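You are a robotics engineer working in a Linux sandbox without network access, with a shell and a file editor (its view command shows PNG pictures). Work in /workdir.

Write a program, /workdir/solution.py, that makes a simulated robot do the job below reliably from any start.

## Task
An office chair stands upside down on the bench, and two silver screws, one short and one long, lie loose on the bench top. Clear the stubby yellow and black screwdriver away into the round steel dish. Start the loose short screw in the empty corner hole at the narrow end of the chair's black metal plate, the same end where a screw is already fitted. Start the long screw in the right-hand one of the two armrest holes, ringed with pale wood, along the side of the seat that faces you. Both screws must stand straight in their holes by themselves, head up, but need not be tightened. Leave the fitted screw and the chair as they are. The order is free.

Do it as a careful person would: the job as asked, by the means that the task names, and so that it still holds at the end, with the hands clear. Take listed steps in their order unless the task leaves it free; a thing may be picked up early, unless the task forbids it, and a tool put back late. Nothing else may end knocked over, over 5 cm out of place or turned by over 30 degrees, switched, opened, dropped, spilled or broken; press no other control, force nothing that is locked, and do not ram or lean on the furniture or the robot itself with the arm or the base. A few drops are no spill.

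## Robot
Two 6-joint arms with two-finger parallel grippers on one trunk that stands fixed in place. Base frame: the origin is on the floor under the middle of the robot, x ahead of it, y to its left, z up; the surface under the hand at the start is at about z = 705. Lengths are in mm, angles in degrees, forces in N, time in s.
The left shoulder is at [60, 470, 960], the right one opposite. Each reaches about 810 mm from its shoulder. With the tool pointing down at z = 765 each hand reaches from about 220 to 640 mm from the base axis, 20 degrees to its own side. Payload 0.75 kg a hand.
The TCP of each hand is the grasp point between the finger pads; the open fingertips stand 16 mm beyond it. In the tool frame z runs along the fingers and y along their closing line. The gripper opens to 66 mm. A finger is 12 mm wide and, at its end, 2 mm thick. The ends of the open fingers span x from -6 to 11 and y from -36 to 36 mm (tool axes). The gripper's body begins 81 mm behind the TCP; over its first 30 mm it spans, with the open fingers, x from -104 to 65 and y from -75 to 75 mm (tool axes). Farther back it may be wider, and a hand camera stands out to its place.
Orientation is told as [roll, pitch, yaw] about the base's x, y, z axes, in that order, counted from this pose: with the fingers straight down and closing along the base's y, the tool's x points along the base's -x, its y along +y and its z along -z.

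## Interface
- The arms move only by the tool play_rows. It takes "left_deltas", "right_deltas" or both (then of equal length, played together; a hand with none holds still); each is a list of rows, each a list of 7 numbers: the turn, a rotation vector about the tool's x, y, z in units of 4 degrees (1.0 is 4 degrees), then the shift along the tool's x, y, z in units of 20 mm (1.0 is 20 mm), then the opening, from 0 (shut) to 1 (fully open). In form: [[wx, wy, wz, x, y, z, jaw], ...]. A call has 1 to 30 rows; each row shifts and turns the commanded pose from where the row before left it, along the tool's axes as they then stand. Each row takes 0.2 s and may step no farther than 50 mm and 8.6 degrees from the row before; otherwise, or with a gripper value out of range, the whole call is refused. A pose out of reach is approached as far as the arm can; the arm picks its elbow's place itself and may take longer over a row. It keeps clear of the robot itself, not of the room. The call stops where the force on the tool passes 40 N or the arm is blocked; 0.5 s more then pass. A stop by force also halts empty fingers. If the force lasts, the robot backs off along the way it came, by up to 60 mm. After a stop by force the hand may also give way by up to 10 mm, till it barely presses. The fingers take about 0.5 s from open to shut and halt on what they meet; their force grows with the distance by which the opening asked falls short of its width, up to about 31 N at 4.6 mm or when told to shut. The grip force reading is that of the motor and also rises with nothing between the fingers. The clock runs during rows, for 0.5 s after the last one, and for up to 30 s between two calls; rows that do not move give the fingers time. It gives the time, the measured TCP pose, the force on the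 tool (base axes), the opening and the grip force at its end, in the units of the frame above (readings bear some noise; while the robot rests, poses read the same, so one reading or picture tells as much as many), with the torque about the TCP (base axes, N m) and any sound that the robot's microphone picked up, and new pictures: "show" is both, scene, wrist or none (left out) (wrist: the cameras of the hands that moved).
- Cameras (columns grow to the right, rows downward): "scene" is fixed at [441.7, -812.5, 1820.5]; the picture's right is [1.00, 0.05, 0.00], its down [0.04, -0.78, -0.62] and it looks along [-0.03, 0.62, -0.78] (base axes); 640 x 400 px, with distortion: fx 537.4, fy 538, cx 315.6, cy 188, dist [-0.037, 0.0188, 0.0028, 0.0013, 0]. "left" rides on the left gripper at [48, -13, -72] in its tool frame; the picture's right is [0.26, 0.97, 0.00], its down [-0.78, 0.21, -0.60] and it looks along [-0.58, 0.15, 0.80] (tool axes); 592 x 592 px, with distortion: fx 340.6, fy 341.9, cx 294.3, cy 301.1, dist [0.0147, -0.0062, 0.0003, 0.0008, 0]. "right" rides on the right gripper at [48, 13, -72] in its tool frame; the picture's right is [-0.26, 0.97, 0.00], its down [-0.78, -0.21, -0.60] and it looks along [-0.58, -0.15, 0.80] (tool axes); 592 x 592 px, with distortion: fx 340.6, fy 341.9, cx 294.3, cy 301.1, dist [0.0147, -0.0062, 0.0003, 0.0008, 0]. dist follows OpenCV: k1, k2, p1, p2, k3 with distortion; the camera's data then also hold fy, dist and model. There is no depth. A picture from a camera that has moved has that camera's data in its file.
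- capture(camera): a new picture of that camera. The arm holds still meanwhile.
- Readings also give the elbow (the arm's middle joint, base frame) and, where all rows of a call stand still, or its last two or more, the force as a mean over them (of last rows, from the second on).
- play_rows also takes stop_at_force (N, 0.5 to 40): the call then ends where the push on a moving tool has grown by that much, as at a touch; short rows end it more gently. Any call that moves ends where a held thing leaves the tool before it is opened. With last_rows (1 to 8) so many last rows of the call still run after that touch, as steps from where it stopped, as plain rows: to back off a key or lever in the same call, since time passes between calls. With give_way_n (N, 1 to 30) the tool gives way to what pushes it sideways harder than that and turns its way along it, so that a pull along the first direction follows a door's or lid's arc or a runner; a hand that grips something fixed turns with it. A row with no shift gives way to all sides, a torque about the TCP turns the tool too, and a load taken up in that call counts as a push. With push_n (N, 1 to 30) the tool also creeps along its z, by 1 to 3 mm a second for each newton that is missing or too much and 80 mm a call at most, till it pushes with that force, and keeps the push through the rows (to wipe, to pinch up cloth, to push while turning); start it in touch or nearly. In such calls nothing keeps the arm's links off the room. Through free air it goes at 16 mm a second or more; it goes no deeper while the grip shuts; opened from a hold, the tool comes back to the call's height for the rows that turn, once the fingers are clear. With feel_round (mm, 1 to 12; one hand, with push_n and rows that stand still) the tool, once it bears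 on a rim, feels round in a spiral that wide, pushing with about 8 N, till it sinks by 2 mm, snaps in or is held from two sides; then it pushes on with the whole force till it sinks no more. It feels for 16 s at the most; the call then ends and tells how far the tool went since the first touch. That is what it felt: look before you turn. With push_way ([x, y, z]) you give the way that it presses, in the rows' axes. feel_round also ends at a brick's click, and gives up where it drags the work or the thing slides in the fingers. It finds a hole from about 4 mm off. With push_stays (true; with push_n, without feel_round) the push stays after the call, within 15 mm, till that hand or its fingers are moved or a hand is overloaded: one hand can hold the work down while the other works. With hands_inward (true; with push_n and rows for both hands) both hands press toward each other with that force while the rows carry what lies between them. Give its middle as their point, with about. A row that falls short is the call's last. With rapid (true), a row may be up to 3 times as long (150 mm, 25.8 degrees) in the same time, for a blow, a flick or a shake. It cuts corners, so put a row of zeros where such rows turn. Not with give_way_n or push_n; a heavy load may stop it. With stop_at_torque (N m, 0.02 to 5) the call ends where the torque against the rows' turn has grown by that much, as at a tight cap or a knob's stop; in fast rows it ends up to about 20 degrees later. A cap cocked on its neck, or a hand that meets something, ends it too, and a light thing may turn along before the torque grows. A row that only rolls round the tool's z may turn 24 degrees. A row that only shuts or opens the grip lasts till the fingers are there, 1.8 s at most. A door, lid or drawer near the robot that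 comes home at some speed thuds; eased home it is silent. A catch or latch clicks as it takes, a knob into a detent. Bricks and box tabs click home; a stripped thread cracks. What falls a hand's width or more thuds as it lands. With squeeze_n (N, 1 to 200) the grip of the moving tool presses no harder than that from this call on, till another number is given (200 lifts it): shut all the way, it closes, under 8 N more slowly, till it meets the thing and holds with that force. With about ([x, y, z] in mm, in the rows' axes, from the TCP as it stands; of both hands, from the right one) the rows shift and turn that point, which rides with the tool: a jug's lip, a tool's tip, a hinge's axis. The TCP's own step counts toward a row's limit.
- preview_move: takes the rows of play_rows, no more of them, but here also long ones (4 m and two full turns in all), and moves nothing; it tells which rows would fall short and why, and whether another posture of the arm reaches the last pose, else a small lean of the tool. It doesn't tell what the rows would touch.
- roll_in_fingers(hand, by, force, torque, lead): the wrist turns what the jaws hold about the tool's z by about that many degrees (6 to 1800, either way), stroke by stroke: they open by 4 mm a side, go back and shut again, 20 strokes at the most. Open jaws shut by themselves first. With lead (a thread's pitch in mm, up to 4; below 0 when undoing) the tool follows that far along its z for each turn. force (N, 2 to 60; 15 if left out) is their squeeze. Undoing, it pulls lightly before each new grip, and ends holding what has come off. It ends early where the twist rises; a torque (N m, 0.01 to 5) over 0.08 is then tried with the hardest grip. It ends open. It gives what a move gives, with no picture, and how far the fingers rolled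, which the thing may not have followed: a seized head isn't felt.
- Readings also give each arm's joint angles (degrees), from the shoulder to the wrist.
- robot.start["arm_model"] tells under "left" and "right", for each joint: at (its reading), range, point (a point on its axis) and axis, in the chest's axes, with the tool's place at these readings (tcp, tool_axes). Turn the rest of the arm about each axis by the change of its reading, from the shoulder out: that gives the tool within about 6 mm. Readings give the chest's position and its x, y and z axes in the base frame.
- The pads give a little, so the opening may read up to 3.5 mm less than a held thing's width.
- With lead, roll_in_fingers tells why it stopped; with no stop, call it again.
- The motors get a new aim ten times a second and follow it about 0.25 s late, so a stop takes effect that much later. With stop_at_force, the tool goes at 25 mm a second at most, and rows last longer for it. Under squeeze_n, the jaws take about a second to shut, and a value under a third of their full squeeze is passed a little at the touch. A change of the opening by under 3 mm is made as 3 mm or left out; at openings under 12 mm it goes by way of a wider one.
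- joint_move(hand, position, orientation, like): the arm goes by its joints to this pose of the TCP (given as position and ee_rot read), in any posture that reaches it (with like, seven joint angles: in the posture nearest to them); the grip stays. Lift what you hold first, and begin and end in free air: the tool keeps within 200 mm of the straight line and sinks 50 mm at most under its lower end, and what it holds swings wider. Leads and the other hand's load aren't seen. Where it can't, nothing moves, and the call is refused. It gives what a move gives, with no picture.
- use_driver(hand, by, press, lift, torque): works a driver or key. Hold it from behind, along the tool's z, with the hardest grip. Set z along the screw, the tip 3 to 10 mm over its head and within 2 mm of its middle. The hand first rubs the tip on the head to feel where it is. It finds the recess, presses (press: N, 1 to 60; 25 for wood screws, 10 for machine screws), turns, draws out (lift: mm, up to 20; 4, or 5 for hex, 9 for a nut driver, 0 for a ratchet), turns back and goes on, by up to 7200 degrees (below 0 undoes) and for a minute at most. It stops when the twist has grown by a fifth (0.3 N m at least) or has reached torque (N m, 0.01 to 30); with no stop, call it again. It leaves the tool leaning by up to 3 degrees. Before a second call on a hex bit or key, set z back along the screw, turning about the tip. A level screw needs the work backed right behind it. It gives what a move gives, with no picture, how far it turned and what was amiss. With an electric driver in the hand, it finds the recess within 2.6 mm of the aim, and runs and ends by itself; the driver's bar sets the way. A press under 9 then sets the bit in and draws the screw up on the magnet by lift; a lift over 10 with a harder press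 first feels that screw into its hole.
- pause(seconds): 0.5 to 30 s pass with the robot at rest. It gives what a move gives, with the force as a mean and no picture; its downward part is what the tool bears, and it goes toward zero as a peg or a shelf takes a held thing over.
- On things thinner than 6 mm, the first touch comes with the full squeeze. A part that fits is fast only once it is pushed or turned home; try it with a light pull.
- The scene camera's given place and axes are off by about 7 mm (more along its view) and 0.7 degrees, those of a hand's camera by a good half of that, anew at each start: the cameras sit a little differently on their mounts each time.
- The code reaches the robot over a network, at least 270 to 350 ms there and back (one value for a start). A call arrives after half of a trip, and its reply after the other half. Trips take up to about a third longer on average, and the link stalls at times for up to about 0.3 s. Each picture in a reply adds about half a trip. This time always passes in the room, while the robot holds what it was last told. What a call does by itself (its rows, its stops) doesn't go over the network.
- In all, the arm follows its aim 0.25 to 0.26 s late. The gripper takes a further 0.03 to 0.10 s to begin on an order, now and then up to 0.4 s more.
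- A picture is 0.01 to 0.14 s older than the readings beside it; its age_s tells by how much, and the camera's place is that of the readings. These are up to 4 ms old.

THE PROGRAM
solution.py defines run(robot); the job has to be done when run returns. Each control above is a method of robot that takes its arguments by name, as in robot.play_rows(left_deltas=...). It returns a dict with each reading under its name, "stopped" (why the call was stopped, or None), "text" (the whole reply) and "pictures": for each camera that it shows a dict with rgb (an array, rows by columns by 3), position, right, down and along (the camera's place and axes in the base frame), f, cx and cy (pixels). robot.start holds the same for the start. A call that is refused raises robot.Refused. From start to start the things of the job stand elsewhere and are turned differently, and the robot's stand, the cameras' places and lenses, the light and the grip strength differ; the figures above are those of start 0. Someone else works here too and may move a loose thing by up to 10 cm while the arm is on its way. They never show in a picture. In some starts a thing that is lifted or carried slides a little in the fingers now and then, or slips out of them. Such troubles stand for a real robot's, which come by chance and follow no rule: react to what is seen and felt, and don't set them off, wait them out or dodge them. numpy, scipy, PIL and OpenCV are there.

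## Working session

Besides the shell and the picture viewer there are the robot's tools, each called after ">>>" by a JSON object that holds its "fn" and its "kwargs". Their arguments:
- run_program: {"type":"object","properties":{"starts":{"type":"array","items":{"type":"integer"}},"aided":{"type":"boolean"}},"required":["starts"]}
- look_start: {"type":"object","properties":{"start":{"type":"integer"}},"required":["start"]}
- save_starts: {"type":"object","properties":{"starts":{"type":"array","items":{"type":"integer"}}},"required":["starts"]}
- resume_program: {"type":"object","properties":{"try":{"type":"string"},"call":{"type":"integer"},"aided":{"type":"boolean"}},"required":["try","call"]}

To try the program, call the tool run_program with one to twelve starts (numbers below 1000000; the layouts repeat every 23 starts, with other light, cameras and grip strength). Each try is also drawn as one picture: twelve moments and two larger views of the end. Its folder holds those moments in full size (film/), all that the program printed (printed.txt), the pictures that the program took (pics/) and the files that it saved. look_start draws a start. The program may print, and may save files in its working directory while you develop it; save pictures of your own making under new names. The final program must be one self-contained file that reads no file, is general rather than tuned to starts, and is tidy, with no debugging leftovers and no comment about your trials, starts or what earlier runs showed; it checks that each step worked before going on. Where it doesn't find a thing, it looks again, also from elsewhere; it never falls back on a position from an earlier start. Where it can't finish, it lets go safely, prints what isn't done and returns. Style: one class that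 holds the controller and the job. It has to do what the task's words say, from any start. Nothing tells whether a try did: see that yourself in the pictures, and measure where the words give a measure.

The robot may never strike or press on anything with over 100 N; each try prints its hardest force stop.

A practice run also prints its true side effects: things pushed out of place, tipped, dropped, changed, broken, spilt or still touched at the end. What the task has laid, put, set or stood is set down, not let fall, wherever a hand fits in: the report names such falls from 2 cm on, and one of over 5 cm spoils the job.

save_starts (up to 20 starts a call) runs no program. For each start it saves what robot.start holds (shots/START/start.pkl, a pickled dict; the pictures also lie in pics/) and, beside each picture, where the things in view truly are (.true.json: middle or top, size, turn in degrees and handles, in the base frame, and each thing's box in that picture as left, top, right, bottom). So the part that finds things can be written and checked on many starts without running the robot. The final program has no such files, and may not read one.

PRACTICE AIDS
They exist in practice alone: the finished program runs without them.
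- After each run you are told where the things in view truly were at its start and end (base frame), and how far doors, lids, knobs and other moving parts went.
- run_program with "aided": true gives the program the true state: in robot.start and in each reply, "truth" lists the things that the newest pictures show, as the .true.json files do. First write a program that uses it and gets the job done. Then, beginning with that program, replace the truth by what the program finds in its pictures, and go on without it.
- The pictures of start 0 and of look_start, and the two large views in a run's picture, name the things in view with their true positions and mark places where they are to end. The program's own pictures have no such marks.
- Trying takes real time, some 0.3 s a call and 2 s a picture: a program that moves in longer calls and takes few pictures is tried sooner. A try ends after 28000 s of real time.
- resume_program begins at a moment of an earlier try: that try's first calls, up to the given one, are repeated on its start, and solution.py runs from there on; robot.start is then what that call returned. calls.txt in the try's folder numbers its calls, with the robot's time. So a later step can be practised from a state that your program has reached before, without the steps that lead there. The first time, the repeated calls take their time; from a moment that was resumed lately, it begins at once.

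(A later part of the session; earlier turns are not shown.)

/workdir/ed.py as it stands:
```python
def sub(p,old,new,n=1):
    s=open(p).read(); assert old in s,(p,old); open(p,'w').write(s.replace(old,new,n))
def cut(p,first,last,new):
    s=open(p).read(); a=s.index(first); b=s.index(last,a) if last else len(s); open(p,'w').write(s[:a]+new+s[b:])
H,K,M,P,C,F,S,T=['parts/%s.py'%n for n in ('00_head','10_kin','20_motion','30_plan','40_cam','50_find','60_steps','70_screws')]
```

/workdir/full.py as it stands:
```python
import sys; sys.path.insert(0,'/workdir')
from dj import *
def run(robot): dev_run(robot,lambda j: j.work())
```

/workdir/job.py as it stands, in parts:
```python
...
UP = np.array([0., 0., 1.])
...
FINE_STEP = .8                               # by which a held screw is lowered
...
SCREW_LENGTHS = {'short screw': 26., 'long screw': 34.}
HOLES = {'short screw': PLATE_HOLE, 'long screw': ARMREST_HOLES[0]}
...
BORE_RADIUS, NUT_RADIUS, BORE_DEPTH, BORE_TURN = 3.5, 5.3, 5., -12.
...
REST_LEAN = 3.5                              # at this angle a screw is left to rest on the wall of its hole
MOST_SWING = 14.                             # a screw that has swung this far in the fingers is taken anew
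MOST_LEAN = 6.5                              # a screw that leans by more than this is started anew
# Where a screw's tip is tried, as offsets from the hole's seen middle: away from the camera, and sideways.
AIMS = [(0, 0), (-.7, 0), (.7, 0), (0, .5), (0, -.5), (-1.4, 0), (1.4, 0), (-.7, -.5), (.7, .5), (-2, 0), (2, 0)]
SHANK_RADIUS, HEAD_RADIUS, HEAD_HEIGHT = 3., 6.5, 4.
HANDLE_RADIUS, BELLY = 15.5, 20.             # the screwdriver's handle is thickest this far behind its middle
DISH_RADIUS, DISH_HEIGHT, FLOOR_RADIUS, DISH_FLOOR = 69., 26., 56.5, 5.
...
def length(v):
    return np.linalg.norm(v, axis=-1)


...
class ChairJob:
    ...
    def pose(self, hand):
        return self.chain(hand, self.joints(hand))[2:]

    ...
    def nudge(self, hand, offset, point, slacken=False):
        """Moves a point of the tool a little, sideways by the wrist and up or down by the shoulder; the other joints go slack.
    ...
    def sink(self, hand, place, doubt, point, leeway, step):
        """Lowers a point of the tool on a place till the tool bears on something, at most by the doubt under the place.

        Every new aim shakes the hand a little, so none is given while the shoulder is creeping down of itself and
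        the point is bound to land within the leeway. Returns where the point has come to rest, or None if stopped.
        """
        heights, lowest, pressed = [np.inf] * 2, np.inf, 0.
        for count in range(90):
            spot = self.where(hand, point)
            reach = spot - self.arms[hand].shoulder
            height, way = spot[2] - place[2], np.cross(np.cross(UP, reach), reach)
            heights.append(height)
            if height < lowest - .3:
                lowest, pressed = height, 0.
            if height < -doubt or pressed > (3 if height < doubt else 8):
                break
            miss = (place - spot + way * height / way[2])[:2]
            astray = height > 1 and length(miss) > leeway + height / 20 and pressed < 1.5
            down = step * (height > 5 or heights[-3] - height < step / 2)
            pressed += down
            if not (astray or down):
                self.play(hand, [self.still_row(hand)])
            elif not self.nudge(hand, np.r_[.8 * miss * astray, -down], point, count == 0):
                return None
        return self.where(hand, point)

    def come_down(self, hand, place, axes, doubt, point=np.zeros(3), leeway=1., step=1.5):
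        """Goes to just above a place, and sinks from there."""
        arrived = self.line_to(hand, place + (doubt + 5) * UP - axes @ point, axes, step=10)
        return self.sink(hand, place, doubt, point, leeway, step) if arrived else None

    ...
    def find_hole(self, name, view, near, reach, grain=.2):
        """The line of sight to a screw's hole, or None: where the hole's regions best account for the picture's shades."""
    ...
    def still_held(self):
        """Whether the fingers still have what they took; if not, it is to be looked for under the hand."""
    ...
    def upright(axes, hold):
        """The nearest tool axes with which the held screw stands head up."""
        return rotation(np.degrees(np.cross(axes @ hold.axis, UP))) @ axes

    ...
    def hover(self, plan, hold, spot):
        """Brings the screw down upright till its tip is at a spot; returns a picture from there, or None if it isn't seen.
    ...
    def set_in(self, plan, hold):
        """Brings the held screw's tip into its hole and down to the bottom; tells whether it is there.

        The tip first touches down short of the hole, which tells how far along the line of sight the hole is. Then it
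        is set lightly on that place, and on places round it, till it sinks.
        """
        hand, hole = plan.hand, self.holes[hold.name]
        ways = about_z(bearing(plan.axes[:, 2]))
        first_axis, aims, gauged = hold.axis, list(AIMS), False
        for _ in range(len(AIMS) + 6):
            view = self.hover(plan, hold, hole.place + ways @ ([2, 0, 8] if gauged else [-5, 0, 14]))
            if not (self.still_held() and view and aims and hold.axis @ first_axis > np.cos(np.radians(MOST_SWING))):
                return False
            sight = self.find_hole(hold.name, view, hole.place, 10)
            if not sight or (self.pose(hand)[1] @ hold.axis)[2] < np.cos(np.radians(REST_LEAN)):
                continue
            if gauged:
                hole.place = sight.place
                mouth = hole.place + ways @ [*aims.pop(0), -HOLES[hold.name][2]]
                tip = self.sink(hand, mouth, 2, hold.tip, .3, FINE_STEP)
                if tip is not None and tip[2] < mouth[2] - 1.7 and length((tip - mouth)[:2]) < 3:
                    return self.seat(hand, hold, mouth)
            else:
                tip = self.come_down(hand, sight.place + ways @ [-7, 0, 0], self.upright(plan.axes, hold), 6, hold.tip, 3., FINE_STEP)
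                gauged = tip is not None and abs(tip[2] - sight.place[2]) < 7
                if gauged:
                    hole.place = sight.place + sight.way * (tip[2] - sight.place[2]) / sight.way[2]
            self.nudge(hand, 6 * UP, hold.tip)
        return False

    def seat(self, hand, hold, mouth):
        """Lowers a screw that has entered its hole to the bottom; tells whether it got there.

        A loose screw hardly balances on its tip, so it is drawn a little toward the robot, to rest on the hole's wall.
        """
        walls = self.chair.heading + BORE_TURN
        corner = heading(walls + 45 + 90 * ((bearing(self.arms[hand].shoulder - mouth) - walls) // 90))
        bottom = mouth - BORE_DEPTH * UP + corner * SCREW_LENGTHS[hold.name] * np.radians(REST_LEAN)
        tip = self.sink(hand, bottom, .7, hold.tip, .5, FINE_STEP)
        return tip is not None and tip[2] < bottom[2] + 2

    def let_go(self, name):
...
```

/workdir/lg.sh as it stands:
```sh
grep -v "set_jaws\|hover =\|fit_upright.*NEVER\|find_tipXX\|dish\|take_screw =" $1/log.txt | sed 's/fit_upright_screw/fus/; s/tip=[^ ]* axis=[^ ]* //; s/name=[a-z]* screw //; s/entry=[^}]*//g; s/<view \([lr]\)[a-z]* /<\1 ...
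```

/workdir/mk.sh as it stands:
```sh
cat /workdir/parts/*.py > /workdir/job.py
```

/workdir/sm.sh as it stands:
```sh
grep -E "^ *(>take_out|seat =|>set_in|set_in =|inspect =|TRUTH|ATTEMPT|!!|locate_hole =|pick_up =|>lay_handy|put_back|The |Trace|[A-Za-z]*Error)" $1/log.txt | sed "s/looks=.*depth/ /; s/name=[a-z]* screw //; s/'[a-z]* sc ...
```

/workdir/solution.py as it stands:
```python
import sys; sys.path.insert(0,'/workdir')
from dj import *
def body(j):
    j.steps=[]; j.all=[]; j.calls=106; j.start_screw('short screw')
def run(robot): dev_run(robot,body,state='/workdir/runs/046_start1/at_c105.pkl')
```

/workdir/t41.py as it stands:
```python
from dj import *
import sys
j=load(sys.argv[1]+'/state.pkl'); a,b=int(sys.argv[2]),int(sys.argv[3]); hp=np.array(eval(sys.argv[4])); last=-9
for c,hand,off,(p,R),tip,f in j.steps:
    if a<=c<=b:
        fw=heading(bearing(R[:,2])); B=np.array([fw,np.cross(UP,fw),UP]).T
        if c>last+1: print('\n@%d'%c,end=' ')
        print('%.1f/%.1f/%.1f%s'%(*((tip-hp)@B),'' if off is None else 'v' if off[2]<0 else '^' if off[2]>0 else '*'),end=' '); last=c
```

```bash
cd /workdir && cat > si.sh <<'E'
grep -E "^ *(>take_out|>set_in|set_in =|inspect =|TRUTH|ATTEMPT|!!|locate_hole =|pick_up =|>lay_handy|put_back|The |Trace|[A-Za-z]*Error|HOLD|sink|seat|MARK|find_hole)" $1/log.txt | sed "s/looks=.*depth/ /; s/name=[a-z]* screw //; s/'[a-z]* screw', //; s/ c \[.*//; s/find_hole.*place=/hole /" | tr -s ' ' | cut -c1-${2:-120}
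E
sh si.sh runs/054_start1
```

```text
 hole [590.9,72.8,788.] score=0.77} @108 0s
 hole [591.5,73.8,788.] score=0.85} @110 0s
 hole [589.5,72.8,788.] score=0.81} @115 0s
 locate_hole = {place=[590.5,73.5,788.2] =8.00 stood=None} @115 32s
 sink[[304.,149.2,719.7]] = [304.,149.9,719.6] @143 16s
 pick_up = {grip=[2.,0.,11.] measured=False axis=[-0.74,0.,-0.67] tip=[19.7,0.,27.1]} @147 33s
MARK c149 call 149
 >set_in @149
 HOLD [19.8,-0.5,27.2] [-0.74,0.02,-0.67] true tilt 2
 hole [591.1,72.7,788.2] score=0.69} @156 0s
 sink[[588.,79.,788.2]] = [588.3,79.1,792.4] @175 25s
 HOLD [19.7,-0.5,27.3] [-0.74,0.02,-0.67] true tilt 0
 hole [587.3,78.6,792.4] score=0.72} @183 0s
 sink[[587.3,78.6,789.4]] = [586.3,77.6,789.7] @206 34s
 HOLD [19.9,-0.5,27.1] [-0.75,0.02,-0.66] true tilt 1
 hole [587.3,79.2,792.4] score=0.64} @214 0s
 sink[[587.,79.8,789.4]] = [587.5,79.4,789.7] @246 40s
 HOLD [20.,-0.5,26.9] [-0.75,0.02,-0.66] true tilt 0
 hole [587.1,79.4,792.4] score=0.66} @254 0s
 sink[[587.4,78.7,789.4]] = [587.7,78.4,789.6] @284 36s
 HOLD [19.9,-0.5,27.1] [-0.75,0.02,-0.67] true tilt 1
 hole [586.9,79.2,792.4] score=0.69} @292 0s
 sink[[587.4,79.4,789.4]] = [587.8,78.3,789.7] @323 45s
 HOLD [20.,-0.5,26.9] [-0.75,0.02,-0.66] true tilt 1
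 hole [586.9,78.2,792.4] score=0.68} @331 0s
 sink[[586.5,78.,789.4]] = [586.4,78.,789.8] @345 29s
 HOLD [19.8,-0.4,27.2] [-0.74,0.02,-0.67] true tilt 0
 hole [587.3,79.2,792.4] score=0.65} @353 0s
 sink[[586.7,80.4,789.4]] = [587.3,80.,789.9] @373 39s
 HOLD [19.7,-0.4,27.3] [-0.74,0.02,-0.67] true tilt 1
 hole [586.9,79.2,792.4] score=0.67} @381 0s
 sink[[587.5,77.9,789.4]] = [587.9,77.7,789.8] @408 50s
 HOLD [19.8,-0.4,27.2] [-0.74,0.02,-0.67] true tilt 1
 hole [587.1,79.2,792.4] score=0.73} @416 0s
 sink[[586.4,79.6,789.4]] = [586.3,78.3,789.5] @432 33s
 HOLD [19.8,-0.4,27.2] [-0.74,0.01,-0.67] true tilt 1
 hole [586.9,79.2,792.4] score=0.75} @440 0s
 sink[[587.7,78.8,789.4]] = [588.,79.9,789.8] @465 46s
 HOLD [19.8,-0.4,27.3] [-0.74,0.02,-0.67] true tilt 1
 hole [587.1,78.8,792.4] score=0.70} @473 0s
 sink[[586.2,80.6,789.4]] = [586.,79.9,789.9] @499 43s
 HOLD [19.8,-0.3,27.2] [-0.74,0.01,-0.67] true tilt 1
 hole [587.1,79.,792.4] score=0.70} @507 0s
 sink[[588.,77.2,789.4]] = [587.9,76.7,789.8] @540 53s
 HOLD [19.9,-0.3,27.1] [-0.75,0.01,-0.67] true tilt 1
 set_in = False @548 685s
 sink[[304.,149.9,719.6]] = [305.7,148.9,719.7] @567 24s
 put_back = None @570 39s
 sink[[305.7,148.5,719.7]] = [306.2,149.2,719.8] @597 15s
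 pick_up = {grip=[1.4,-0.,10.6] measured=False axis=[-0.74,0.,-0.68] tip=[19.,-0.,26.9]} @601 32s
MARK c603 call 603
 >set_in @603
 HOLD [19.3,-1.4,27.2] [-0.74,0.06,-0.67] true tilt 4
 hole [587.3,79.,792.4] score=0.74} @610 0s
 sink[[584.2,85.3,792.4]] = [582.,88.1,789.8] @649 55s
 HOLD [18.9,-1.,27.6] [-0.72,0.04,-0.69] true tilt 1
 hole [589.8,74.4,789.8] score=0.64} @657 0s
 sink[[589.8,74.4,786.8]] = [589.3,73.9,784.7] @695 62s
 sink[[588.9,75.7,781.8]] = [589.4,75.4,781.4] @709 31s
 seat = True @709 31s
 set_in = True @709 180s
TRUTH [([591.0, 81.0, 793.0], 3)]
MARK c710 call 710
 inspect = [0.03,0.06,1.] @723 22s
TRUTH [([591.0, 81.0, 793.0], 3)]
```

```bash
cd /workdir && python3 t41.py runs/054_start1 156 250 "[589.8,74.4,789.8]"; echo; python3 t41.py runs/054_start1 610 710 "[589.8,74.4,789.8]"
```

```text
@158 -3.4/0.4/9.4v -3.4/0.9/9.3v -3.6/0.7/8.8v -3.5/0.3/8.0v -3.0/0.1/8.0v -3.2/-0.0/7.5v -3.3/-0.1/7.1v -3.5/-0.2/6.8v -4.5/-0.9/5.1v -5.8/-1.6/2.9v -6.7/-1.5/2.1 -4.2/0.8/4.0* -4.6/0.7/3.5v -5.1/0.9/3.0v -5.0/0.8/2.8 -5.0/0.8/2.7 -4.9/0.8/2.6v -4.8/0.9/2.6v -1.4/2.3/16.3^ 
@184 -2.8/1.7/9.2v -2.1/0.1/8.5v -2.5/-1.1/7.0v -2.5/0.6/6.9v -4.1/0.9/4.6v -3.6/0.5/4.2* -4.0/0.3/3.7 -4.0/0.3/3.6 -4.0/0.3/3.4 -4.1/0.6/2.2v -4.0/0.5/2.1* -4.4/0.4/1.6* -4.7/0.1/1.2* -4.9/-0.0/0.5 -5.1/-0.2/0.2 -5.2/-0.3/-0.2 -5.1/-0.3/-0.2 -5.7/-1.1/0.1 -5.3/-1.7/0.5v -5.1/-1.7/-0.1v -4.8/-1.8/-0.1v -4.7/-1.7/-0.2 -4.5/-1.7/-0.1v -4.4/-0.6/0.2^ 
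@215 -2.4/2.0/11.3v -3.5/1.4/9.7v -3.7/0.9/8.8v -4.3/0.6/7.8v -4.3/0.6/7.6v -3.8/0.4/7.8v -3.9/0.2/7.4v -5.9/0.3/3.6v -4.9/0.8/4.2* -5.3/1.0/3.8 -5.5/0.9/3.7v -4.3/0.4/4.3* -5.4/-0.7/2.7v -5.7/-0.6/2.2* -6.4/-0.1/1.5* -5.4/-0.2/2.0* -6.7/0.2/1.0v -5.4/1.1/2.0* -5.2/1.0/2.1v -5.5/1.1/1.5v -5.6/1.2/1.5 -5.6/1.2/1.4 -5.7/1.2/1.1v -5.7/1.2/1.0 -5.8/1.1/0.7 -6.5/0.4/0.0* -6.6/0.3/0.1 -6.5/0.3/0.1 -6.3/0.3/0.1v -6.2/0.2/0.1v -6.1/0.1/0.0v -5.5/0.2/-0.1v -3.6/1.2/10.6^ 

@612 -11.9/0.6/14.3v -11.5/0.9/14.6v -11.9/1.1/14.0v -12.0/0.9/13.9v -11.5/0.8/14.3v -11.8/0.7/13.8v -12.3/0.5/12.1v -12.3/0.2/11.4v -12.5/0.1/10.9v -12.3/0.2/10.7v -12.4/0.2/10.3v -12.3/0.1/10.3v -13.9/0.6/8.3v -14.6/0.0/5.2v -14.5/0.2/4.3 -14.4/0.2/4.3 -14.3/0.3/4.4 -14.0/0.5/4.4v -14.3/1.3/3.8v -14.5/1.2/3.4 -14.6/0.7/3.2 -14.7/0.6/2.9 -15.0/0.7/2.5 -15.1/0.6/2.1 -15.2/0.4/1.9 -15.3/0.3/1.5 -15.5/0.3/1.3 -15.5/0.2/1.1 -15.5/0.2/1.0 -15.7/0.1/0.7v -15.7/0.0/0.5 -15.8/-0.0/0.2 -15.9/-0.1/0.0 -15.9/-0.2/-0.2 -15.7/-0.3/0.0v -15.7/-0.3/-0.2v -16.1/-0.2/-0.2v -15.8/-0.2/0.0v -13.5/0.2/7.2^ 
@658 2.2/0.8/6.9v 2.0/0.9/5.7v 2.4/0.9/5.9v 2.8/1.1/6.1v 2.9/1.2/6.1v 1.8/0.8/4.6v 1.7/1.1/4.4v 1.0/0.7/3.0v 1.0/1.1/2.7v -0.4/-0.2/0.0v -0.1/-0.2/0.2* 0.5/0.3/0.2* 1.0/1.3/0.9v 2.3/0.8/1.9v 2.3/0.7/1.8v 2.2/0.7/1.5v 2.1/0.7/0.7 1.9/0.5/0.4 1.9/0.7/0.4 0.6/0.5/-1.0v 0.2/0.3/-1.5* 0.3/0.3/-1.6 0.4/0.3/-1.6 0.4/0.8/-1.7v 0.3/0.1/-1.8v -0.9/-0.4/-3.0v -0.8/-0.3/-3.0 -0.6/-0.2/-3.0 -0.6/-0.2/-3.1v -0.2/-0.2/-3.0v 0.2/-0.5/-3.1v -0.0/-0.5/-3.6v 0.1/-0.6/-3.7 -0.0/-0.5/-3.9 0.2/-0.6/-4.1v 0.1/-0.5/-4.2 0.1/-0.6/-4.9v 0.2/-0.7/-5.1 -1.3/0.1/-6.7* -1.2/0.1/-6.8 -1.2/0.1/-7.0 -1.2/0.1/-7.1v -1.3/0.1/-7.4v -1.3/0.1/-7.6 -1.3/0.1/-7.8 -1.2/-0.0/-8.1 -1.2/-0.0/-8.2 -1.2/-0.0/-8.4 -1.0/0.0/-8.5v -1.0/0.1/-8.4v -1.0/0.1/-8.4v -1.0/0.1/-8.4v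 
```

```bash
cd /workdir && cat > e1.py <<'E'
from ed import *
sub(M,"            if height < lowest - .3:\n","            if not lowest - .3 < height < lowest + .8:\n")
cut(T,"        first_axis, aims, gauged","    def seat(",'''        first_axis, aims = hold.axis, list(AIMS)
        for _ in range(len(AIMS) + 6):
            view = aims and self.hover(plan, hold, hole.place + ways @ ([2, 0, 8] if aims[0] else [-5, 0, 14]))
            if not (self.still_held() and view and hold.axis @ first_axis > np.cos(np.radians(MOST_SWING))):
                return False
            sight = self.find_hole(hold.name, view, hole.place, 10)
            if not sight or (self.pose(hand)[1] @ hold.axis)[2] < np.cos(np.radians(REST_LEAN)):
                continue
            if aims[0]:
                hole.place = sight.place
                mouth = hole.place + ways @ [*aims.pop(0), -HOLES[hold.name][2]]
                tip = self.sink(hand, mouth, 2, hold.tip, .3, FINE_STEP)
                if tip is not None and tip[2] < mouth[2] - 1.7 and length((tip - mouth)[:2]) < 3:
                    return self.seat(hand, hold, mouth)
            else:
                tip = self.come_down(hand, sight.place + ways @ [-7, 0, 0], self.upright(plan.axes, hold), 6, hold.tip, 3., FINE_STEP)
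                if tip is not None and abs(tip[2] - sight.place[2]) < 7:
                    hole.place = sight.place + sight.way * (tip[2] - sight.place[2]) / sight.way[2]
                    aims.pop(0)
            self.nudge(hand, 6 * UP, hold.tip)
        return False

''')
cut(T,"        bottom = mouth - BORE","        return tip is not None and tip[2] < bottom",'''        bottom = mouth - BORE_DEPTH * UP + corner * SCREW_LENGTHS[hold.name] * np.radians(REST_LEAN)
        under_head = hold.grip - length(hold.grip - hold.tip) * UP @ self.pose(hand)[1]
        tip = self.sink(hand, bottom, .7, under_head, .5, FINE_STEP)
''')
cut(H,"# Where a screw's tip is tried","SHANK_RADIUS","""# Where a screw's tip is tried, as offsets from the hole's seen middle: away from the camera, and sideways.
# None stands for a touch beside the hole.
AIMS = [None, (0, 0), (-.7, 0), (.7, 0), None, (0, 0), (0, .6), (0, -.6), (-1.3, 0), (1.3, 0), (-.6, -.5), (.6, .5)]
""")
E
python3 e1.py && sh mk.sh && python3 -c "import job" && cp full.py solution.py
```

```text
(no output)
```

>>> {"fn": "run_program", "kwargs": {"starts": [26,25,32,28], "aided": true}}

```text
start 26: the program ran to its end; ended at 1532 s after 797 calls; force stops 0; side effects: none; picture: runs/055_start26/film.png
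truly, at the start (base frame, mm): stubby screwdriver middle [515.0, -56.0, 801.0], turned -17.0 degrees; screw dish middle [274.0, -54.0, 718.0], turned -87.0 degrees; short screw middle [364.0, 169.0, 710.0], turned 0.0 degrees; near left plate hole top [641.0, 80.0, 780.0], turned -102.0 degrees; long screw middle [335.0, 86.0, 710.0], turned -90.0 degrees; near right armrest hole top [510.0, -65.0, 780.0], turned -102.0 degrees; castor middle [399.0, -2.0, 1167.0], turned -102.0 degrees; castor socket middle [567.0, -296.0, 1135.0], turned to 0.0 degrees (shut 0.0, open 360.0); gas lift middle [700.0, -27.0, 1061.0], slid to -0.0 (shut -100.0, open 0.0); five-star base middle [700.0, -27.0, 1120.0], turned to -0.0 degrees (shut 0.0, open 360.0); tension knob middle [700.0, -101.0, 852.0], turned to 360.0 degrees (shut 0.0, open 1440.0); tilt housing middle [700.0, -34.0, 840.0], turned to -0.0 degrees (shut 0.0, open 12.0)
truly, at the end (base frame, mm): stubby screwdriver middle [255.0, -56.0, 726.0], turned -150.0 degrees; screw dish middle [274.0, -54.0, 718.0], turned -87.0 degrees; short screw middle [640.0, 80.0, 793.0], turned 107.0 degrees; near left plate hole top [641.0, 80.0, 780.0], turned -102.0 degrees; long screw middle [448.0, 67.0, 710.0], turned -64.0 degrees; near right armrest hole top [510.0, -65.0, 780.0], turned -102.0 degrees; castor middle [399.0, -2.0, 1167.0], turned -102.0 degrees
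truly, parts that move: castor socket turns from 0 (shut) to 360 (open) degrees: 0 at the start, 0 to 0 on the way, 0 at the end; gas lift slides from -100 (shut) to 0 (open) mm: -0 at the start, -0.2 to -0 on the way, -0.2 at the end; five-star base turns from 0 (shut) to 360 (open) degrees: -0 at the start, -0 to -0 on the way, -0 at the end; tension knob turns from 0 (shut) to 1440 (open) degrees: 360 at the start, 360 to 360 on the way, 360 at the end; tilt housing turns from 0 (shut) to 12 (open) degrees: -0 at the start, -0 to -0 on the way, -0 at the end; height lever turns from 0 (shut) to 12 (open) degrees: -0 at the start, -0 to -0 on the way, -0 at the end
1689 s

start 25: the program ran to its end; ended at 2457 s after 1241 calls; force stops 0; side effects: none; picture: runs/055_start25/film.png
truly, at the start (base frame, mm): stubby screwdriver middle [465.0, -106.0, 801.0], turned -17.0 degrees; screw dish middle [247.0, -211.0, 718.0], turned 26.0 degrees; short screw middle [314.0, 119.0, 710.0], turned 0.0 degrees; near left plate hole top [591.0, 30.0, 780.0], turned -102.0 degrees; long screw middle [285.0, 36.0, 710.0], turned -90.0 degrees; near right armrest hole top [460.0, -115.0, 780.0], turned -102.0 degrees; castor middle [349.0, -52.0, 1167.0], turned -102.0 degrees; castor socket middle [517.0, -346.0, 1135.0], turned to 0.0 degrees (shut 0.0, open 360.0); five-star base middle [650.0, -77.0, 1120.0], turned to -0.0 degrees (shut 0.0, open 360.0); gas lift middle [650.0, -77.0, 1061.0], slid to -0.0 (shut -100.0, open 0.0); tension knob middle [650.0, -151.0, 852.0], turned to 360.0 degrees (shut 0.0, open 1440.0); tilt housing middle [650.0, -84.0, 840.0], turned to -0.0 degrees (shut 0.0, open 12.0)
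truly, at the end (base frame, mm): stubby screwdriver middle [236.0, -217.0, 725.0], turned -137.0 degrees; screw dish middle [242.0, -211.0, 718.0], turned 26.0 degrees; short screw middle [440.0, -10.0, 710.0], turned -34.0 degrees; near left plate hole top [591.0, 30.0, 780.0], turned -102.0 degrees; long screw middle [459.0, -115.0, 797.0], turned 175.0 degrees; near right armrest hole top [460.0, -115.0, 780.0], turned -102.0 degrees; castor middle [349.0, -52.0, 1167.0], turned -102.0 degrees; castor socket middle [517.0, -346.0, 1135.0], turned to 0.0 degrees (shut 0.0, open 360.0)
truly, parts that move: castor socket turns from 0 (shut) to 360 (open) degrees: 0 at the start, 0 to 0 on the way, 0 at the end; five-star base turns from 0 (shut) to 360 (open) degrees: -0 at the start, -0 to -0 on the way, -0 at the end; gas lift slides from -100 (shut) to 0 (open) mm: -0 at the start, -0.2 to -0 on the way, -0.2 at the end; tension knob turns from 0 (shut) to 1440 (open) degrees: 360 at the start, 360 to 360 on the way, 360 at the end; tilt housing turns from 0 (shut) to 12 (open) degrees: -0 at the start, -0 to -0 on the way, -0 at the end; height lever turns from 0 (shut) to 12 (open) degrees: -0 at the start, -0 to -0 on the way, -0 at the end
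2652 s

start 32: the program ran to its end; ended at 3771 s after 2121 calls; force stops 0; side effects: none; picture: runs/055_start32/film.png
truly, at the start (base frame, mm): stubby screwdriver middle [465.0, -156.0, 801.0], turned -17.0 degrees; screw dish middle [249.0, -186.0, 718.0], turned -166.0 degrees; short screw middle [314.0, 69.0, 710.0], turned 0.0 degrees; near left plate hole top [591.0, -20.0, 780.0], turned -102.0 degrees; long screw middle [285.0, -14.0, 710.0], turned -90.0 degrees; near right armrest hole top [460.0, -165.0, 780.0], turned -102.0 degrees; castor middle [349.0, -102.0, 1167.0], turned -102.0 degrees; castor socket middle [517.0, -396.0, 1135.0], turned to 0.0 degrees (shut 0.0, open 360.0); gas lift middle [650.0, -127.0, 1061.0], slid to -0.0 (shut -100.0, open 0.0); castor middle [595.0, 151.0, 1167.0], turned -102.0 degrees; tension knob middle [650.0, -201.0, 852.0], turned to 360.0 degrees (shut 0.0, open 1440.0); five-star base middle [650.0, -127.0, 1120.0], turned to -0.0 degrees (shut 0.0, open 360.0); tilt housing middle [650.0, -134.0, 840.0], turned to -0.0 degrees (shut 0.0, open 12.0); tilt mechanism middle [650.0, -121.0, 803.0], turned -90.0 degrees; red screwdriver middle [644.0, 43.0, 800.0], turned 174.0 degrees; chair seat middle [668.0, -113.0, 745.0], turned -102.0 degrees
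truly, at the end (base frame, mm): stubby screwdriver middle [240.0, -195.0, 726.0], turned 137.0 degrees; screw dish middle [249.0, -187.0, 718.0], turned -166.0 degrees; short screw middle [253.0, 70.0, 710.0], turned 58.0 degrees; near left plate hole top [591.0, -20.0, 780.0], turned -102.0 degrees; long screw middle [459.0, -166.0, 797.0], turned -158.0 degrees; near right armrest hole top [460.0, -165.0, 780.0], turned -102.0 degrees; castor middle [349.0, -102.0, 1167.0], turned -102.0 degrees; castor socket middle [517.0, -397.0, 1135.0], turned to 0.0 degrees (shut 0.0, open 360.0)
truly, parts that move: castor socket turns from 0 (shut) to 360 (open) degrees: 0 at the start, 0 to 0 on the way, 0 at the end; gas lift slides from -100 (shut) to 0 (open) mm: -0 at the start, -0.3 to -0 on the way, -0.3 at the end; tension knob turns from 0 (shut) to 1440 (open) degrees: 360 at the start, 360 to 360 on the way, 360 at the end; five-star base turns from 0 (shut) to 360 (open) degrees: -0 at the start, -0 to -0 on the way, -0 at the end; tilt housing turns from 0 (shut) to 12 (open) degrees: -0 at the start, -0 to -0 on the way, -0 at the end; height lever turns from 0 (shut) to 12 (open) degrees: -0 at the start, -0 to -0 on the way, -0 at the end
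4512 s

start 28: the program ran to its end; ended at 5503 s after 3399 calls; force stops 0; side effects: none; picture: runs/055_start28/film.png
truly, at the start (base frame, mm): stubby screwdriver middle [396.0, -191.0, 801.0], turned -62.0 degrees; screw dish middle [223.0, -42.0, 718.0], turned 61.0 degrees; short screw middle [447.0, 74.0, 710.0], turned -45.0 degrees; near left plate hole top [581.0, -184.0, 780.0], turned -147.0 degrees; long screw middle [368.0, 37.0, 710.0], turned -135.0 degrees; near right armrest hole top [385.0, -194.0, 780.0], turned -147.0 degrees; castor middle [354.0, -70.0, 1167.0], turned -148.0 degrees; gas lift middle [547.0, -302.0, 1061.0], slid to -0.0 (shut -100.0, open 0.0); five-star base middle [547.0, -302.0, 1120.0], turned to -0.5 degrees (shut 0.0, open 360.0); tension knob middle [494.0, -354.0, 852.0], turned to 360.0 degrees (shut 0.0, open 1440.0); tilt housing middle [542.0, -307.0, 840.0], turned to -0.0 degrees (shut 0.0, open 12.0); tilt mechanism middle [551.0, -297.0, 803.0], turned -135.0 degrees; height lever middle [633.0, -353.0, 845.0], turned to -0.0 degrees (shut 0.0, open 12.0); chair seat middle [569.0, -305.0, 745.0], turned -147.0 degrees; short screw middle [664.0, -268.0, 779.0], turned -127.0 degrees; red screwdriver middle [663.0, -177.0, 800.0], turned 129.0 degrees
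truly, at the end (base frame, mm): stubby screwdriver middle [220.0, -49.0, 726.0], turned -47.0 degrees; screw dish middle [223.0, -42.0, 718.0], turned 61.0 degrees; short screw middle [580.0, -185.0, 793.0], turned 115.0 degrees; near left plate hole top [581.0, -185.0, 780.0], turned -147.0 degrees; long screw middle [397.0, -187.0, 789.0], turned 152.0 degrees; near right armrest hole top [385.0, -195.0, 780.0], turned -147.0 degrees; castor middle [354.0, -70.0, 1166.0], turned -148.0 degrees; tension knob middle [494.0, -355.0, 852.0], turned to 360.0 degrees (shut 0.0, open 1440.0); gas lift middle [547.0, -302.0, 1060.0], slid to -0.5 (shut -100.0, open 0.0); lint roller middle [116.0, -641.0, 731.0], turned -131.0 degrees; five-star base middle [547.0, -302.0, 1120.0], turned to -0.5 degrees (shut 0.0, open 360.0)
truly, parts that move: gas lift slides from -100 (shut) to 0 (open) mm: -0 at the start, -0.5 to -0 on the way, -0.5 at the end; five-star base turns from 0 (shut) to 360 (open) degrees: -0.5 at the start, -0.5 to -0.5 on the way, -0.5 at the end; tension knob turns from 0 (shut) to 1440 (open) degrees: 360 at the start, 360 to 360 on the way, 360 at the end; tilt housing turns from 0 (shut) to 12 (open) degrees: -0 at the start, -0 to -0 on the way, -0 at the end; height lever turns from 0 (shut) to 12 (open) degrees: -0 at the start, -0 to -0 on the way, -0 at the end
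7212 s
```

```bash
cd /workdir; for s in 26 25 32 28; do echo "=== $s"; sh sm.sh runs/055_start$s 70; done
```

```text
=== 26
ATTEMPT () None
pick_up = {name=screwdriver measured=False} @65 31s
ATTEMPT () None| locate_hole = {place=[641.2,83.2,785.1] =8.00 stood=None} @111 29s
>lay_handy @116
pick_up = { measured=False axis=[-0.99,-0.,-0.14] tip=[27.2,0.,12.9]}
pick_up = { measured=False axis=[-0.73,-0.,-0.69] tip=[19.8,0.,28.]} 
>set_in @219| seat = True @347 26s| set_in = True @347 227s|TRUTH [([640.0, 81.0, 793.0], 3)]| inspect = [-0.06,0.02,1.] @362 20s|TRUTH [([640.0, 80.0, 793.0], 3)]
ATTEMPT ('short screw',) None| locate_hole = {place=[510.1,-63.4,783.1] =5.00 stood=None} @372 27s
>lay_handy @376
pick_up = { measured=False axis=[-0.99,-0.,-0.11] tip=[35.4,0.,13.]} 
pick_up = { measured=False axis=[-0.76,-0.,-0.65] tip=[27.,0.,32.6]} 
>set_in @475| set_in = False @577 176s| !!STOP stopped in row 21 (left hand): the held thing left the tool; t| !!travel failed left [44.5,31.3,104.9,50.8,43.3,71.8] [45.1,31.1,102.| put_back = None @612 48s
>lay_handy @666
pick_up = None @672 14s
>lay_handy @677
pick_up = None @769 176s
>lay_handy @776
ATTEMPT ('long screw',) no hand can move the long screw
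ATTEMPT () None| inspect = [-0.04,0.01,1.] @790 34s|TRUTH [([640.0, 80.0, 793.0], 3)]
ATTEMPT ('short screw',) None
>lay_handy @795
ATTEMPT ('long screw',) no hand can move the long screw
ATTEMPT ('left',) None
ATTEMPT ('right',) None|The long screw is not started: no hand can move the long screw.|
=== 25
ATTEMPT () None
pick_up = {name=screwdriver measured=False} @70 34s
ATTEMPT () None| locate_hole = {place=[592.4,27.2,789.2] =8.00 stood=None} @131 27s
pick_up = None @161 33s
pick_up = None @174 13s
pick_up = { measured=False axis=[-0.74,0.,-0.67] tip=[20.1,-0.,27.5]}
>set_in @206| seat = True @435 27s| set_in = True @435 393s|TRUTH [([590.0, 31.0, 793.0], 4)]| inspect = [-0.02,0.18,0.98] @449 22s|TRUTH [([590.0, 32.0, 793.0], 9)]
>take_out short screw @449| put_back = None @486 33s| inspect = None @494 23s|TRUTH [([316.0, 118.0, 710.0], 81)]
pick_up = { measured=False axis=[-0.74,0.,-0.68] tip=[19.5,-0.,27.1]}
>set_in @528| seat = True @623 31s| set_in = True @623 195s|TRUTH [([591.0, 32.0, 793.0], 13)]| inspect = [0.,0.26,0.97] @637 24s|TRUTH [([591.0, 33.0, 792.0], 16)]
>take_out short screw @637| inspect = [0.17,0.02,0.98] @672 24s|TRUTH [([593.0, 29.0, 793.0], 12)]
>take_out short screw @672| !!STOP stopped in row 4 (left hand): the held thing left the tool; th| inspect = [0.16,-0.02,0.99] @704 23s|TRUTH [([593.0, 29.0, 793.0], 12)]
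>take_out short screw @704| !!STOP stopped in row 14 (left hand): the held thing left the tool; t| !!travel failed left [66.7,45.7,75.4,-25.2,83.2,-41.] [60.5,42.2,71.,| put_back = None @755 36s| inspect = None @763 25s|TRUTH [([440.0, -10.0, 710.0], 81)]
>lay_handy @767
pick_up = None @774 22s
pick_up = None @823 18s| inspect = None @831 27s|TRUTH [([440.0, -10.0, 710.0], 81)]
pick_up = None @845 20s| inspect = None @853 27s|TRUTH [([440.0, -10.0, 710.0], 81)]
>lay_handy @858
pick_up = None @864 12s
>lay_handy @868
pick_up = None @874 13s
pick_up = None @907 52s| inspect = None @916 29s|TRUTH [([440.0, -10.0, 710.0], 81)]
>lay_handy @923
pick_up = None @929 12s
pick_up = None @940 18s
ATTEMPT ('short screw',) it would not stand straight in its hole| locate_hole = {place=[460.1,-116.4,784.7] =5.00 stood=None} @949 34s
>lay_handy @954
pick_up = None @981 36s
>lay_handy @986
pick_up = { measured=False axis=[0.99,0.,-0.12] tip=[-27.,0.,13.2]} @
pick_up = { measured=False axis=[-0.75,0.,-0.67] tip=[25.5,0.,32.2]} 
>set_in @1080| seat = True @1200 31s| set_in = True @1200 224s|TRUTH [([459.0, -115.0, 797.0], 3)]| inspect = [-0.06,0.03,1.] @1214 25s|TRUTH [([459.0, -115.0, 797.0], 3)]
ATTEMPT ('long screw',) None
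ATTEMPT () None| inspect = None @1226 25s|TRUTH [([440.0, -10.0, 710.0], 81)]
>lay_handy @1232
ATTEMPT ('short screw',) no hand can move the short screw| inspect = [-0.1,-0.01,1.] @1240 29s|TRUTH [([459.0, -115.0, 797.0], 3)]
ATTEMPT ('long screw',) None
ATTEMPT ('left',) None
ATTEMPT ('right',) None|The short screw is not started: no hand can move the short screw.|
=== 32
ATTEMPT () None
pick_up = {name=screwdriver measured=False} @74 39s
ATTEMPT () None| locate_hole = {place=[591.,-23.3,786.4] =8.00 stood=None} @122 29s
pick_up = { measured=False axis=[-0.74,0.,-0.67] tip=[20.,-0.,27.6]} 
>set_in @157| set_in = False @353 352s| put_back = None @376 34s
pick_up = { measured=False axis=[-0.74,-0.,-0.67] tip=[18.6,0.,26.3]}
>set_in @409| seat = True @738 49s| set_in = True @738 691s|TRUTH [([590.0, -19.0, 793.0], 9)]| inspect = [-0.11,0.04,0.99] @751 26s|TRUTH [([589.0, -19.0, 793.0], 10)]
>take_out short screw @751| put_back = None @800 45s| inspect = None @807 29s|TRUTH [([324.0, 72.0, 710.0], 81)]
pick_up = { measured=False axis=[-0.74,0.,-0.68] tip=[19.6,-0.,27.3]}
>set_in @841| seat = True @943 50s| set_in = True @943 208s|TRUTH [([590.0, -19.0, 793.0], 5)]| inspect = [-0.05,0.06,1.] @956 25s|TRUTH [([590.0, -19.0, 793.0], 5)]
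ATTEMPT ('short screw',) None| locate_hole = {place=[457.4,-170.3,784.9] =5.00 stood=None} @964 32s
>lay_handy @969
pick_up = { measured=False axis=[0.99,0.,-0.12] tip=[-28.9,-0.,13.3]}
pick_up = { measured=False axis=[-0.76,-0.,-0.65] tip=[26.2,0.,31.6]}
>set_in @1064| seat = True @1215 21s| set_in = True @1215 289s|TRUTH [([460.0, -165.0, 797.0], 2)]| inspect = [0.24,0.17,0.95] @1229 26s|TRUTH [([464.0, -162.0, 796.0], 19)]
>take_out long screw @1229| put_back = None @1279 40s| inspect = None @1286 20s|TRUTH [([322.0, -103.0, 710.0], 84)]
pick_up = { measured=False axis=[-0.76,-0.,-0.65] tip=[26.3,0.,31.9]}
>set_in @1322| seat = True @1493 32s| set_in = True @1493 313s|TRUTH [([459.0, -166.0, 797.0], 2)]| inspect = [-0.02,-0.04,1.] @1507 24s|TRUTH [([459.0, -166.0, 797.0], 3)]
ATTEMPT ('long screw',) None
ATTEMPT () None| inspect = [-0.07,0.1,0.99] @1518 32s|TRUTH [([590.0, -19.0, 793.0], 5)]
>take_out short screw @1518| put_back = None @1561 63s| inspect = None @1568 32s|TRUTH [([329.0, 70.0, 710.0], 81)]
pick_up = { measured=False axis=[-0.73,-0.,-0.68] tip=[20.3,0.,27.9]}
>set_in @1604| set_in = False @1764 338s| put_back = None @1793 60s| inspect = None @1800 26s|TRUTH [([327.0, 72.0, 710.0], 81)]
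>lay_handy @1804
pick_up = { measured=False axis=[-0.99,0.,-0.15] tip=[28.2,-0.,13.1]}
pick_up = None @1866 10s| inspect = None @1873 27s|TRUTH [([253.0, 70.0, 710.0], 81)]
pick_up = None @1885 10s| inspect = None @1892 27s|TRUTH [([253.0, 70.0, 710.0], 81)]
pick_up = None @1904 11s| inspect = None @1911 29s|TRUTH [([253.0, 70.0, 710.0], 81)]
pick_up = None @1923 11s| inspect = None @1930 27s|TRUTH [([253.0, 70.0, 710.0], 81)]
pick_up = None @1942 11s| inspect = None @1949 27s|TRUTH [([253.0, 70.0, 710.0], 81)]
pick_up = None @1961 11s| inspect = None @1968 28s|TRUTH [([253.0, 70.0, 710.0], 81)]
pick_up = None @2028 63s| inspect = None @2035 25s|TRUTH [([253.0, 70.0, 710.0], 81)]
pick_up = None @2047 12s| inspect = None @2054 27s|TRUTH [([253.0, 70.0, 710.0], 81)]
pick_up = None @2066 10s| inspect = None @2073 29s|TRUTH [([253.0, 70.0, 710.0], 81)]
pick_up = None @2112 44s
ATTEMPT ('short screw',) it would not stand straight in its hole| inspect = [0.,-0.04,1.] @2120 31s|TRUTH [([459.0, -166.0, 797.0], 3)]
ATTEMPT ('long screw',) None
ATTEMPT ('left',) None
ATTEMPT ('right',) None|The short screw is not started: it would not stand straight in its hol|
=== 28
ATTEMPT () None
pick_up = {name=screwdriver measured=False} @70 34s
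ATTEMPT () None| locate_hole = {place=[584.,-194.,789.8] =8.00 stood=None} @115 34s
>lay_handy @120
pick_up = { measured=False axis=[0.93,-0.,-0.36] tip=[-17.5,0.,18.9]}
>lay_handy @181
pick_up = { measured=False axis=[-0.99,0.,-0.14] tip=[27.,0.,12.9]} @
pick_up = { measured=False axis=[-0.72,0.,-0.69] tip=[18.8,-0.,27.6]}
>set_in @273| seat = True @404 18s| set_in = True @404 220s|TRUTH [([579.0, -185.0, 793.0], 2)]| inspect = [-0.05,-0.12,0.99] @418 22s|TRUTH [([581.0, -187.0, 793.0], 13)]
>take_out short screw @418| put_back = None @462 47s| inspect = None @470 25s|TRUTH [([297.0, 73.0, 710.0], 81)]
pick_up = { measured=False axis=[-0.73,0.,-0.69] tip=[18.1,-0.,26.8]}
>set_in @509| seat = True @591 27s| set_in = True @591 159s|TRUTH [([580.0, -184.0, 793.0], 1)]| inspect = [-0.01,-0.02,1.] @605 25s|TRUTH [([580.0, -184.0, 793.0], 1)]
ATTEMPT ('short screw',) None| locate_hole = {place=[388.1,-199.8,785.5] =5.00 stood=None} @612 26s
>lay_handy @617
pick_up = { measured=False axis=[0.99,-0.,-0.12] tip=[-28.8,0.,13.2]}
pick_up = { measured=False axis=[-0.75,0.,-0.66] tip=[25.5,-0.,31.9]}
>set_in @706| seat = True @797 44s| set_in = True @797 194s|TRUTH [([385.0, -195.0, 797.0], 3)]| inspect = [0.19,-0.02,0.98] @810 24s|TRUTH [([389.0, -195.0, 796.0], 14)]
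>take_out long screw @810| put_back = None @863 60s| inspect = None @870 27s|TRUTH [([325.0, 103.0, 710.0], 84)]
pick_up = { measured=False axis=[-0.75,-0.,-0.66] tip=[24.5,0.,31.4]}
>set_in @924| set_in = False @1375 899s| put_back = None @1404 59s| inspect = None @1411 23s|TRUTH [([323.0, 107.0, 710.0], 84)]
pick_up = { measured=False axis=[-0.75,0.,-0.66] tip=[24.6,0.,31.3]} 
>set_in @1447| set_in = False @1867 889s| put_back = None @1892 51s| inspect = None @1899 24s|TRUTH [([323.0, 112.0, 710.0], 84)]
pick_up = { measured=False axis=[-0.75,0.,-0.66] tip=[24.8,0.,31.5]} 
>set_in @1936| set_in = False @2040 223s| put_back = None @2069 60s| inspect = None @2076 22s|TRUTH [([318.0, 112.0, 710.0], 84)]
>lay_handy @2080
pick_up = { measured=False axis=[-0.99,-0.,-0.11] tip=[36.1,0.,12.9]}
pick_up = { measured=False axis=[-0.75,0.,-0.66] tip=[27.,0.,32.8]} @
>set_in @2188| set_in = False @2314 298s| put_back = None @2344 64s| inspect = None @2351 28s|TRUTH [([311.0, 96.0, 710.0], 84)]
pick_up = { measured=False axis=[-0.76,0.,-0.66] tip=[26.2,-0.,32.2]}
>set_in @2410| set_in = False @2542 310s| put_back = None @2567 54s| inspect = None @2574 29s|TRUTH [([308.0, 96.0, 710.0], 84)]
pick_up = { measured=False axis=[-0.76,0.,-0.65] tip=[26.,0.,31.8]} @
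>set_in @2606| set_in = False @2732 277s| put_back = None @2762 58s| inspect = None @2769 25s|TRUTH [([303.0, 100.0, 710.0], 84)]
pick_up = { measured=False axis=[-0.75,0.,-0.66] tip=[25.6,-0.,31.9]}
>set_in @2810| seat = True @2948 61s| set_in = True @2948 291s|TRUTH [([384.0, -196.0, 802.0], 2)]| inspect = None @2961 22s|TRUTH [([397.0, -187.0, 789.0], 82)]
>lay_handy @3012
pick_up = None @3062 82s
>lay_handy @3067
pick_up = None @3073 13s
>lay_handy @3078
ATTEMPT ('long screw',) no hand can move the long screw
ATTEMPT () None| inspect = [0.23,0.01,0.97] @3091 27s|TRUTH [([584.0, -184.0, 792.0], 17)]
>take_out short screw @3091| put_back = None @3134 48s| inspect = None @3142 28s|TRUTH [([292.0, 75.0, 710.0], 81)]
>lay_handy @3147
pick_up = { measured=False axis=[0.99,-0.,-0.16] tip=[-19.7,0.,13.3]}
pick_up = { measured=False axis=[-0.72,0.,-0.69] tip=[19.1,-0.,27.4]}
>set_in @3236| seat = True @3372 17s| set_in = True @3372 207s|TRUTH [([579.0, -185.0, 793.0], 3)]| inspect = [-0.01,-0.05,1.] @3386 25s|TRUTH [([580.0, -185.0, 793.0], 3)]
ATTEMPT ('short screw',) None| inspect = None @3393 24s|TRUTH [([397.0, -187.0, 789.0], 82)]
>lay_handy @3398
ATTEMPT ('long screw',) no hand can move the long screw
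ATTEMPT ('left',) None
ATTEMPT ('right',) None|The long screw is not started: no hand can move the long screw.|
```

```bash
cd /workdir && sh si.sh runs/055_start26 | sed -n '/set_in @475/,/put_back/p' | cut -c1-110; sh lg.sh runs/055_start26 150 | sed -n '/put_back = None @612/,/ATTEMPT/p' | head -60
```

```text
 >set_in @475
 HOLD [25.8,1.8,30.9] [-0.76,-0.06,-0.65] true tilt 7
 hole [506.9,-63.,783.1] score=0.50} @482 0s
 sink[[500.7,-59.9,783.1]] = [500.3,-59.8,783.5] @513 44s
 HOLD [25.9,1.9,30.8] [-0.76,-0.06,-0.65] true tilt 5
 hole [506.4,-63.2,783.5] score=0.36} @521 0s
 sink[[506.4,-63.2,783.5]] = [506.,-64.4,783.4] @536 21s
 HOLD [25.4,3.8,31.1] [-0.74,-0.12,-0.66] true tilt 8
 hole [506.2,-63.2,783.5] score=0.48} @544 0s
 sink[[505.5,-62.9,783.5]] = [503.9,-64.,782.1] @569 47s
 HOLD [22.7,6.9,33.1] [-0.66,-0.21,-0.72] true tilt 12
 set_in = False @577 176s
 !!STOP stopped in row 21 (left hand): the held thing left the tool; the commanded pose is now the measured on
 !!travel failed left [44.5,31.3,104.9,50.8,43.3,71.8] [45.1,31.1,102.1,47.2,42.2,69.2]
 sink[[322.,67.8,721.]] = [320.2,68.6,718.7] @609 31s
 put_back = None @612 48s
 put_back = None @612 48s
 insert = None @612 413s
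 plan_insertions = [{hand=right place=[499.3,-64.7,819.6] cost=1.01 }, {hand=left place=[499.8,-60.1,819.6] cost=1.58 }] @612 0s
 >locate long screw @614
 find[long screw, [<l73>]] = [] @617 0s
 find[long screw, [<l74>]] = [] @619 0s
 find[long screw, [<l75>, <l76>, <l77>, <l78>,..]] = [] @644 16s
 find[long screw, [<r87>, <r88>, <r89>, <r90>,..]] = [{place=[628.,88.,792.9] heading=159.47 score=0.22 grip=[641.9,82.7,799.5]}, {name=long screw pla
 find[long screw, [<l95>]] = [] @664 1s
 find[long screw, [<l96>]] = [{place=[639.1,86.4,785.] heading=309.90 score=0.21 grip=[629.5,97.8,791.6]}] @666 1s
 locate = {place=[639.1,86.4,785.] heading=309.90 score=0.21 grip=[629.5,97.8,791.6]} @666 241s
 >lay_handy @666
 plan_transfer = [{hand=left place=[623.6,99.9,806.7] cost=8.05 }, {hand=left place=[542.3,49.7,807.] cost=5.49 }] @666 1s
 >pick_up @666
 see_again = None @670 2s
 straddle = None @670 4s
 pick_up = None @672 14s
 lay_handy = None @672 17s
 >locate long screw @674
 find[long screw, [<l99>]] = [{place=[690.,147.5,785.] heading=6.56 score=0.19 grip=[675.2,145.8,791.6]}] @677 1s
 locate = {place=[690.,147.5,785.] heading=6.56 score=0.19 grip=[675.2,145.8,791.6]} @677 12s
 >lay_handy @677
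 plan_transfer = [{hand=left place=[669.4,148.4,806.7] cost=7.58 }, {hand=left place=[596.6,293.3,727.] cost=5.61 }] @677 0s
 >pick_up @677
 see_again = {place=[679.3,145.3,785.] heading=7.67 score=0.17 grip=[664.5,143.3,791.6]} @682 2s
 sink[[658.7,145.7,806.7]] = [659.,147.,803.5] @709 33s
 come_down[[658.7,145.7,806.7]] = [659.,147.,803.5] @709 35s
 see_again = {place=[691.3,151.3,782.] heading=12.56 score=0.12 grip=[676.7,148.,788.6]} @710 3s
 sink[[670.7,150.,803.7]] = [671.9,149.9,803.5] @727 28s
 come_down[[670.7,150.,803.7]] = [671.9,149.9,803.5] @727 29s
 see_again = {place=[701.2,150.6,781.9] heading=16.93 score=0.16 grip=[686.9,146.3,788.5]} @728 3s
 sink[[680.8,147.8,803.6]] = [681.6,147.5,803.1] @744 28s
 come_down[[680.8,147.8,803.6]] = [681.6,147.5,803.1] @744 30s
 see_again = {place=[699.1,154.3,781.5] heading=2.81 score=0.13 grip=[684.2,153.5,788.1]} @745 3s
 sink[[678.6,156.5,803.2]] = [678.5,155.,803.6] @764 29s
 come_down[[678.6,156.5,803.2]] = [678.5,155.,803.6] @764 31s
 see_again = {place=[701.4,154.7,782.] heading=8.69 score=0.13 grip=[686.6,152.5,788.6]} @765 3s
 straddle = {place=[701.4,154.7,782.] heading=8.69 score=0.13 grip=[686.6,152.5,788.6]} @765 150s
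 pick_up = None @769 176s
 lay_handy = None @769 178s
 >locate long screw @771
 find[long screw, [<l106>]] = [] @773 2s
 find[long screw, [<l107>]] = [{place=[816.6,204.4,785.] heading=-19.27 score=0.19 grip=[802.5,209.3,791.6]}] @776 1s
 locate = {place=[816.6,204.4,785.] heading=-19.27 score=0.19 grip=[802.5,209.3,791.6]} @776 23s
 >lay_handy @776
ATTEMPT ('long screw',) no hand can move the long screw
```

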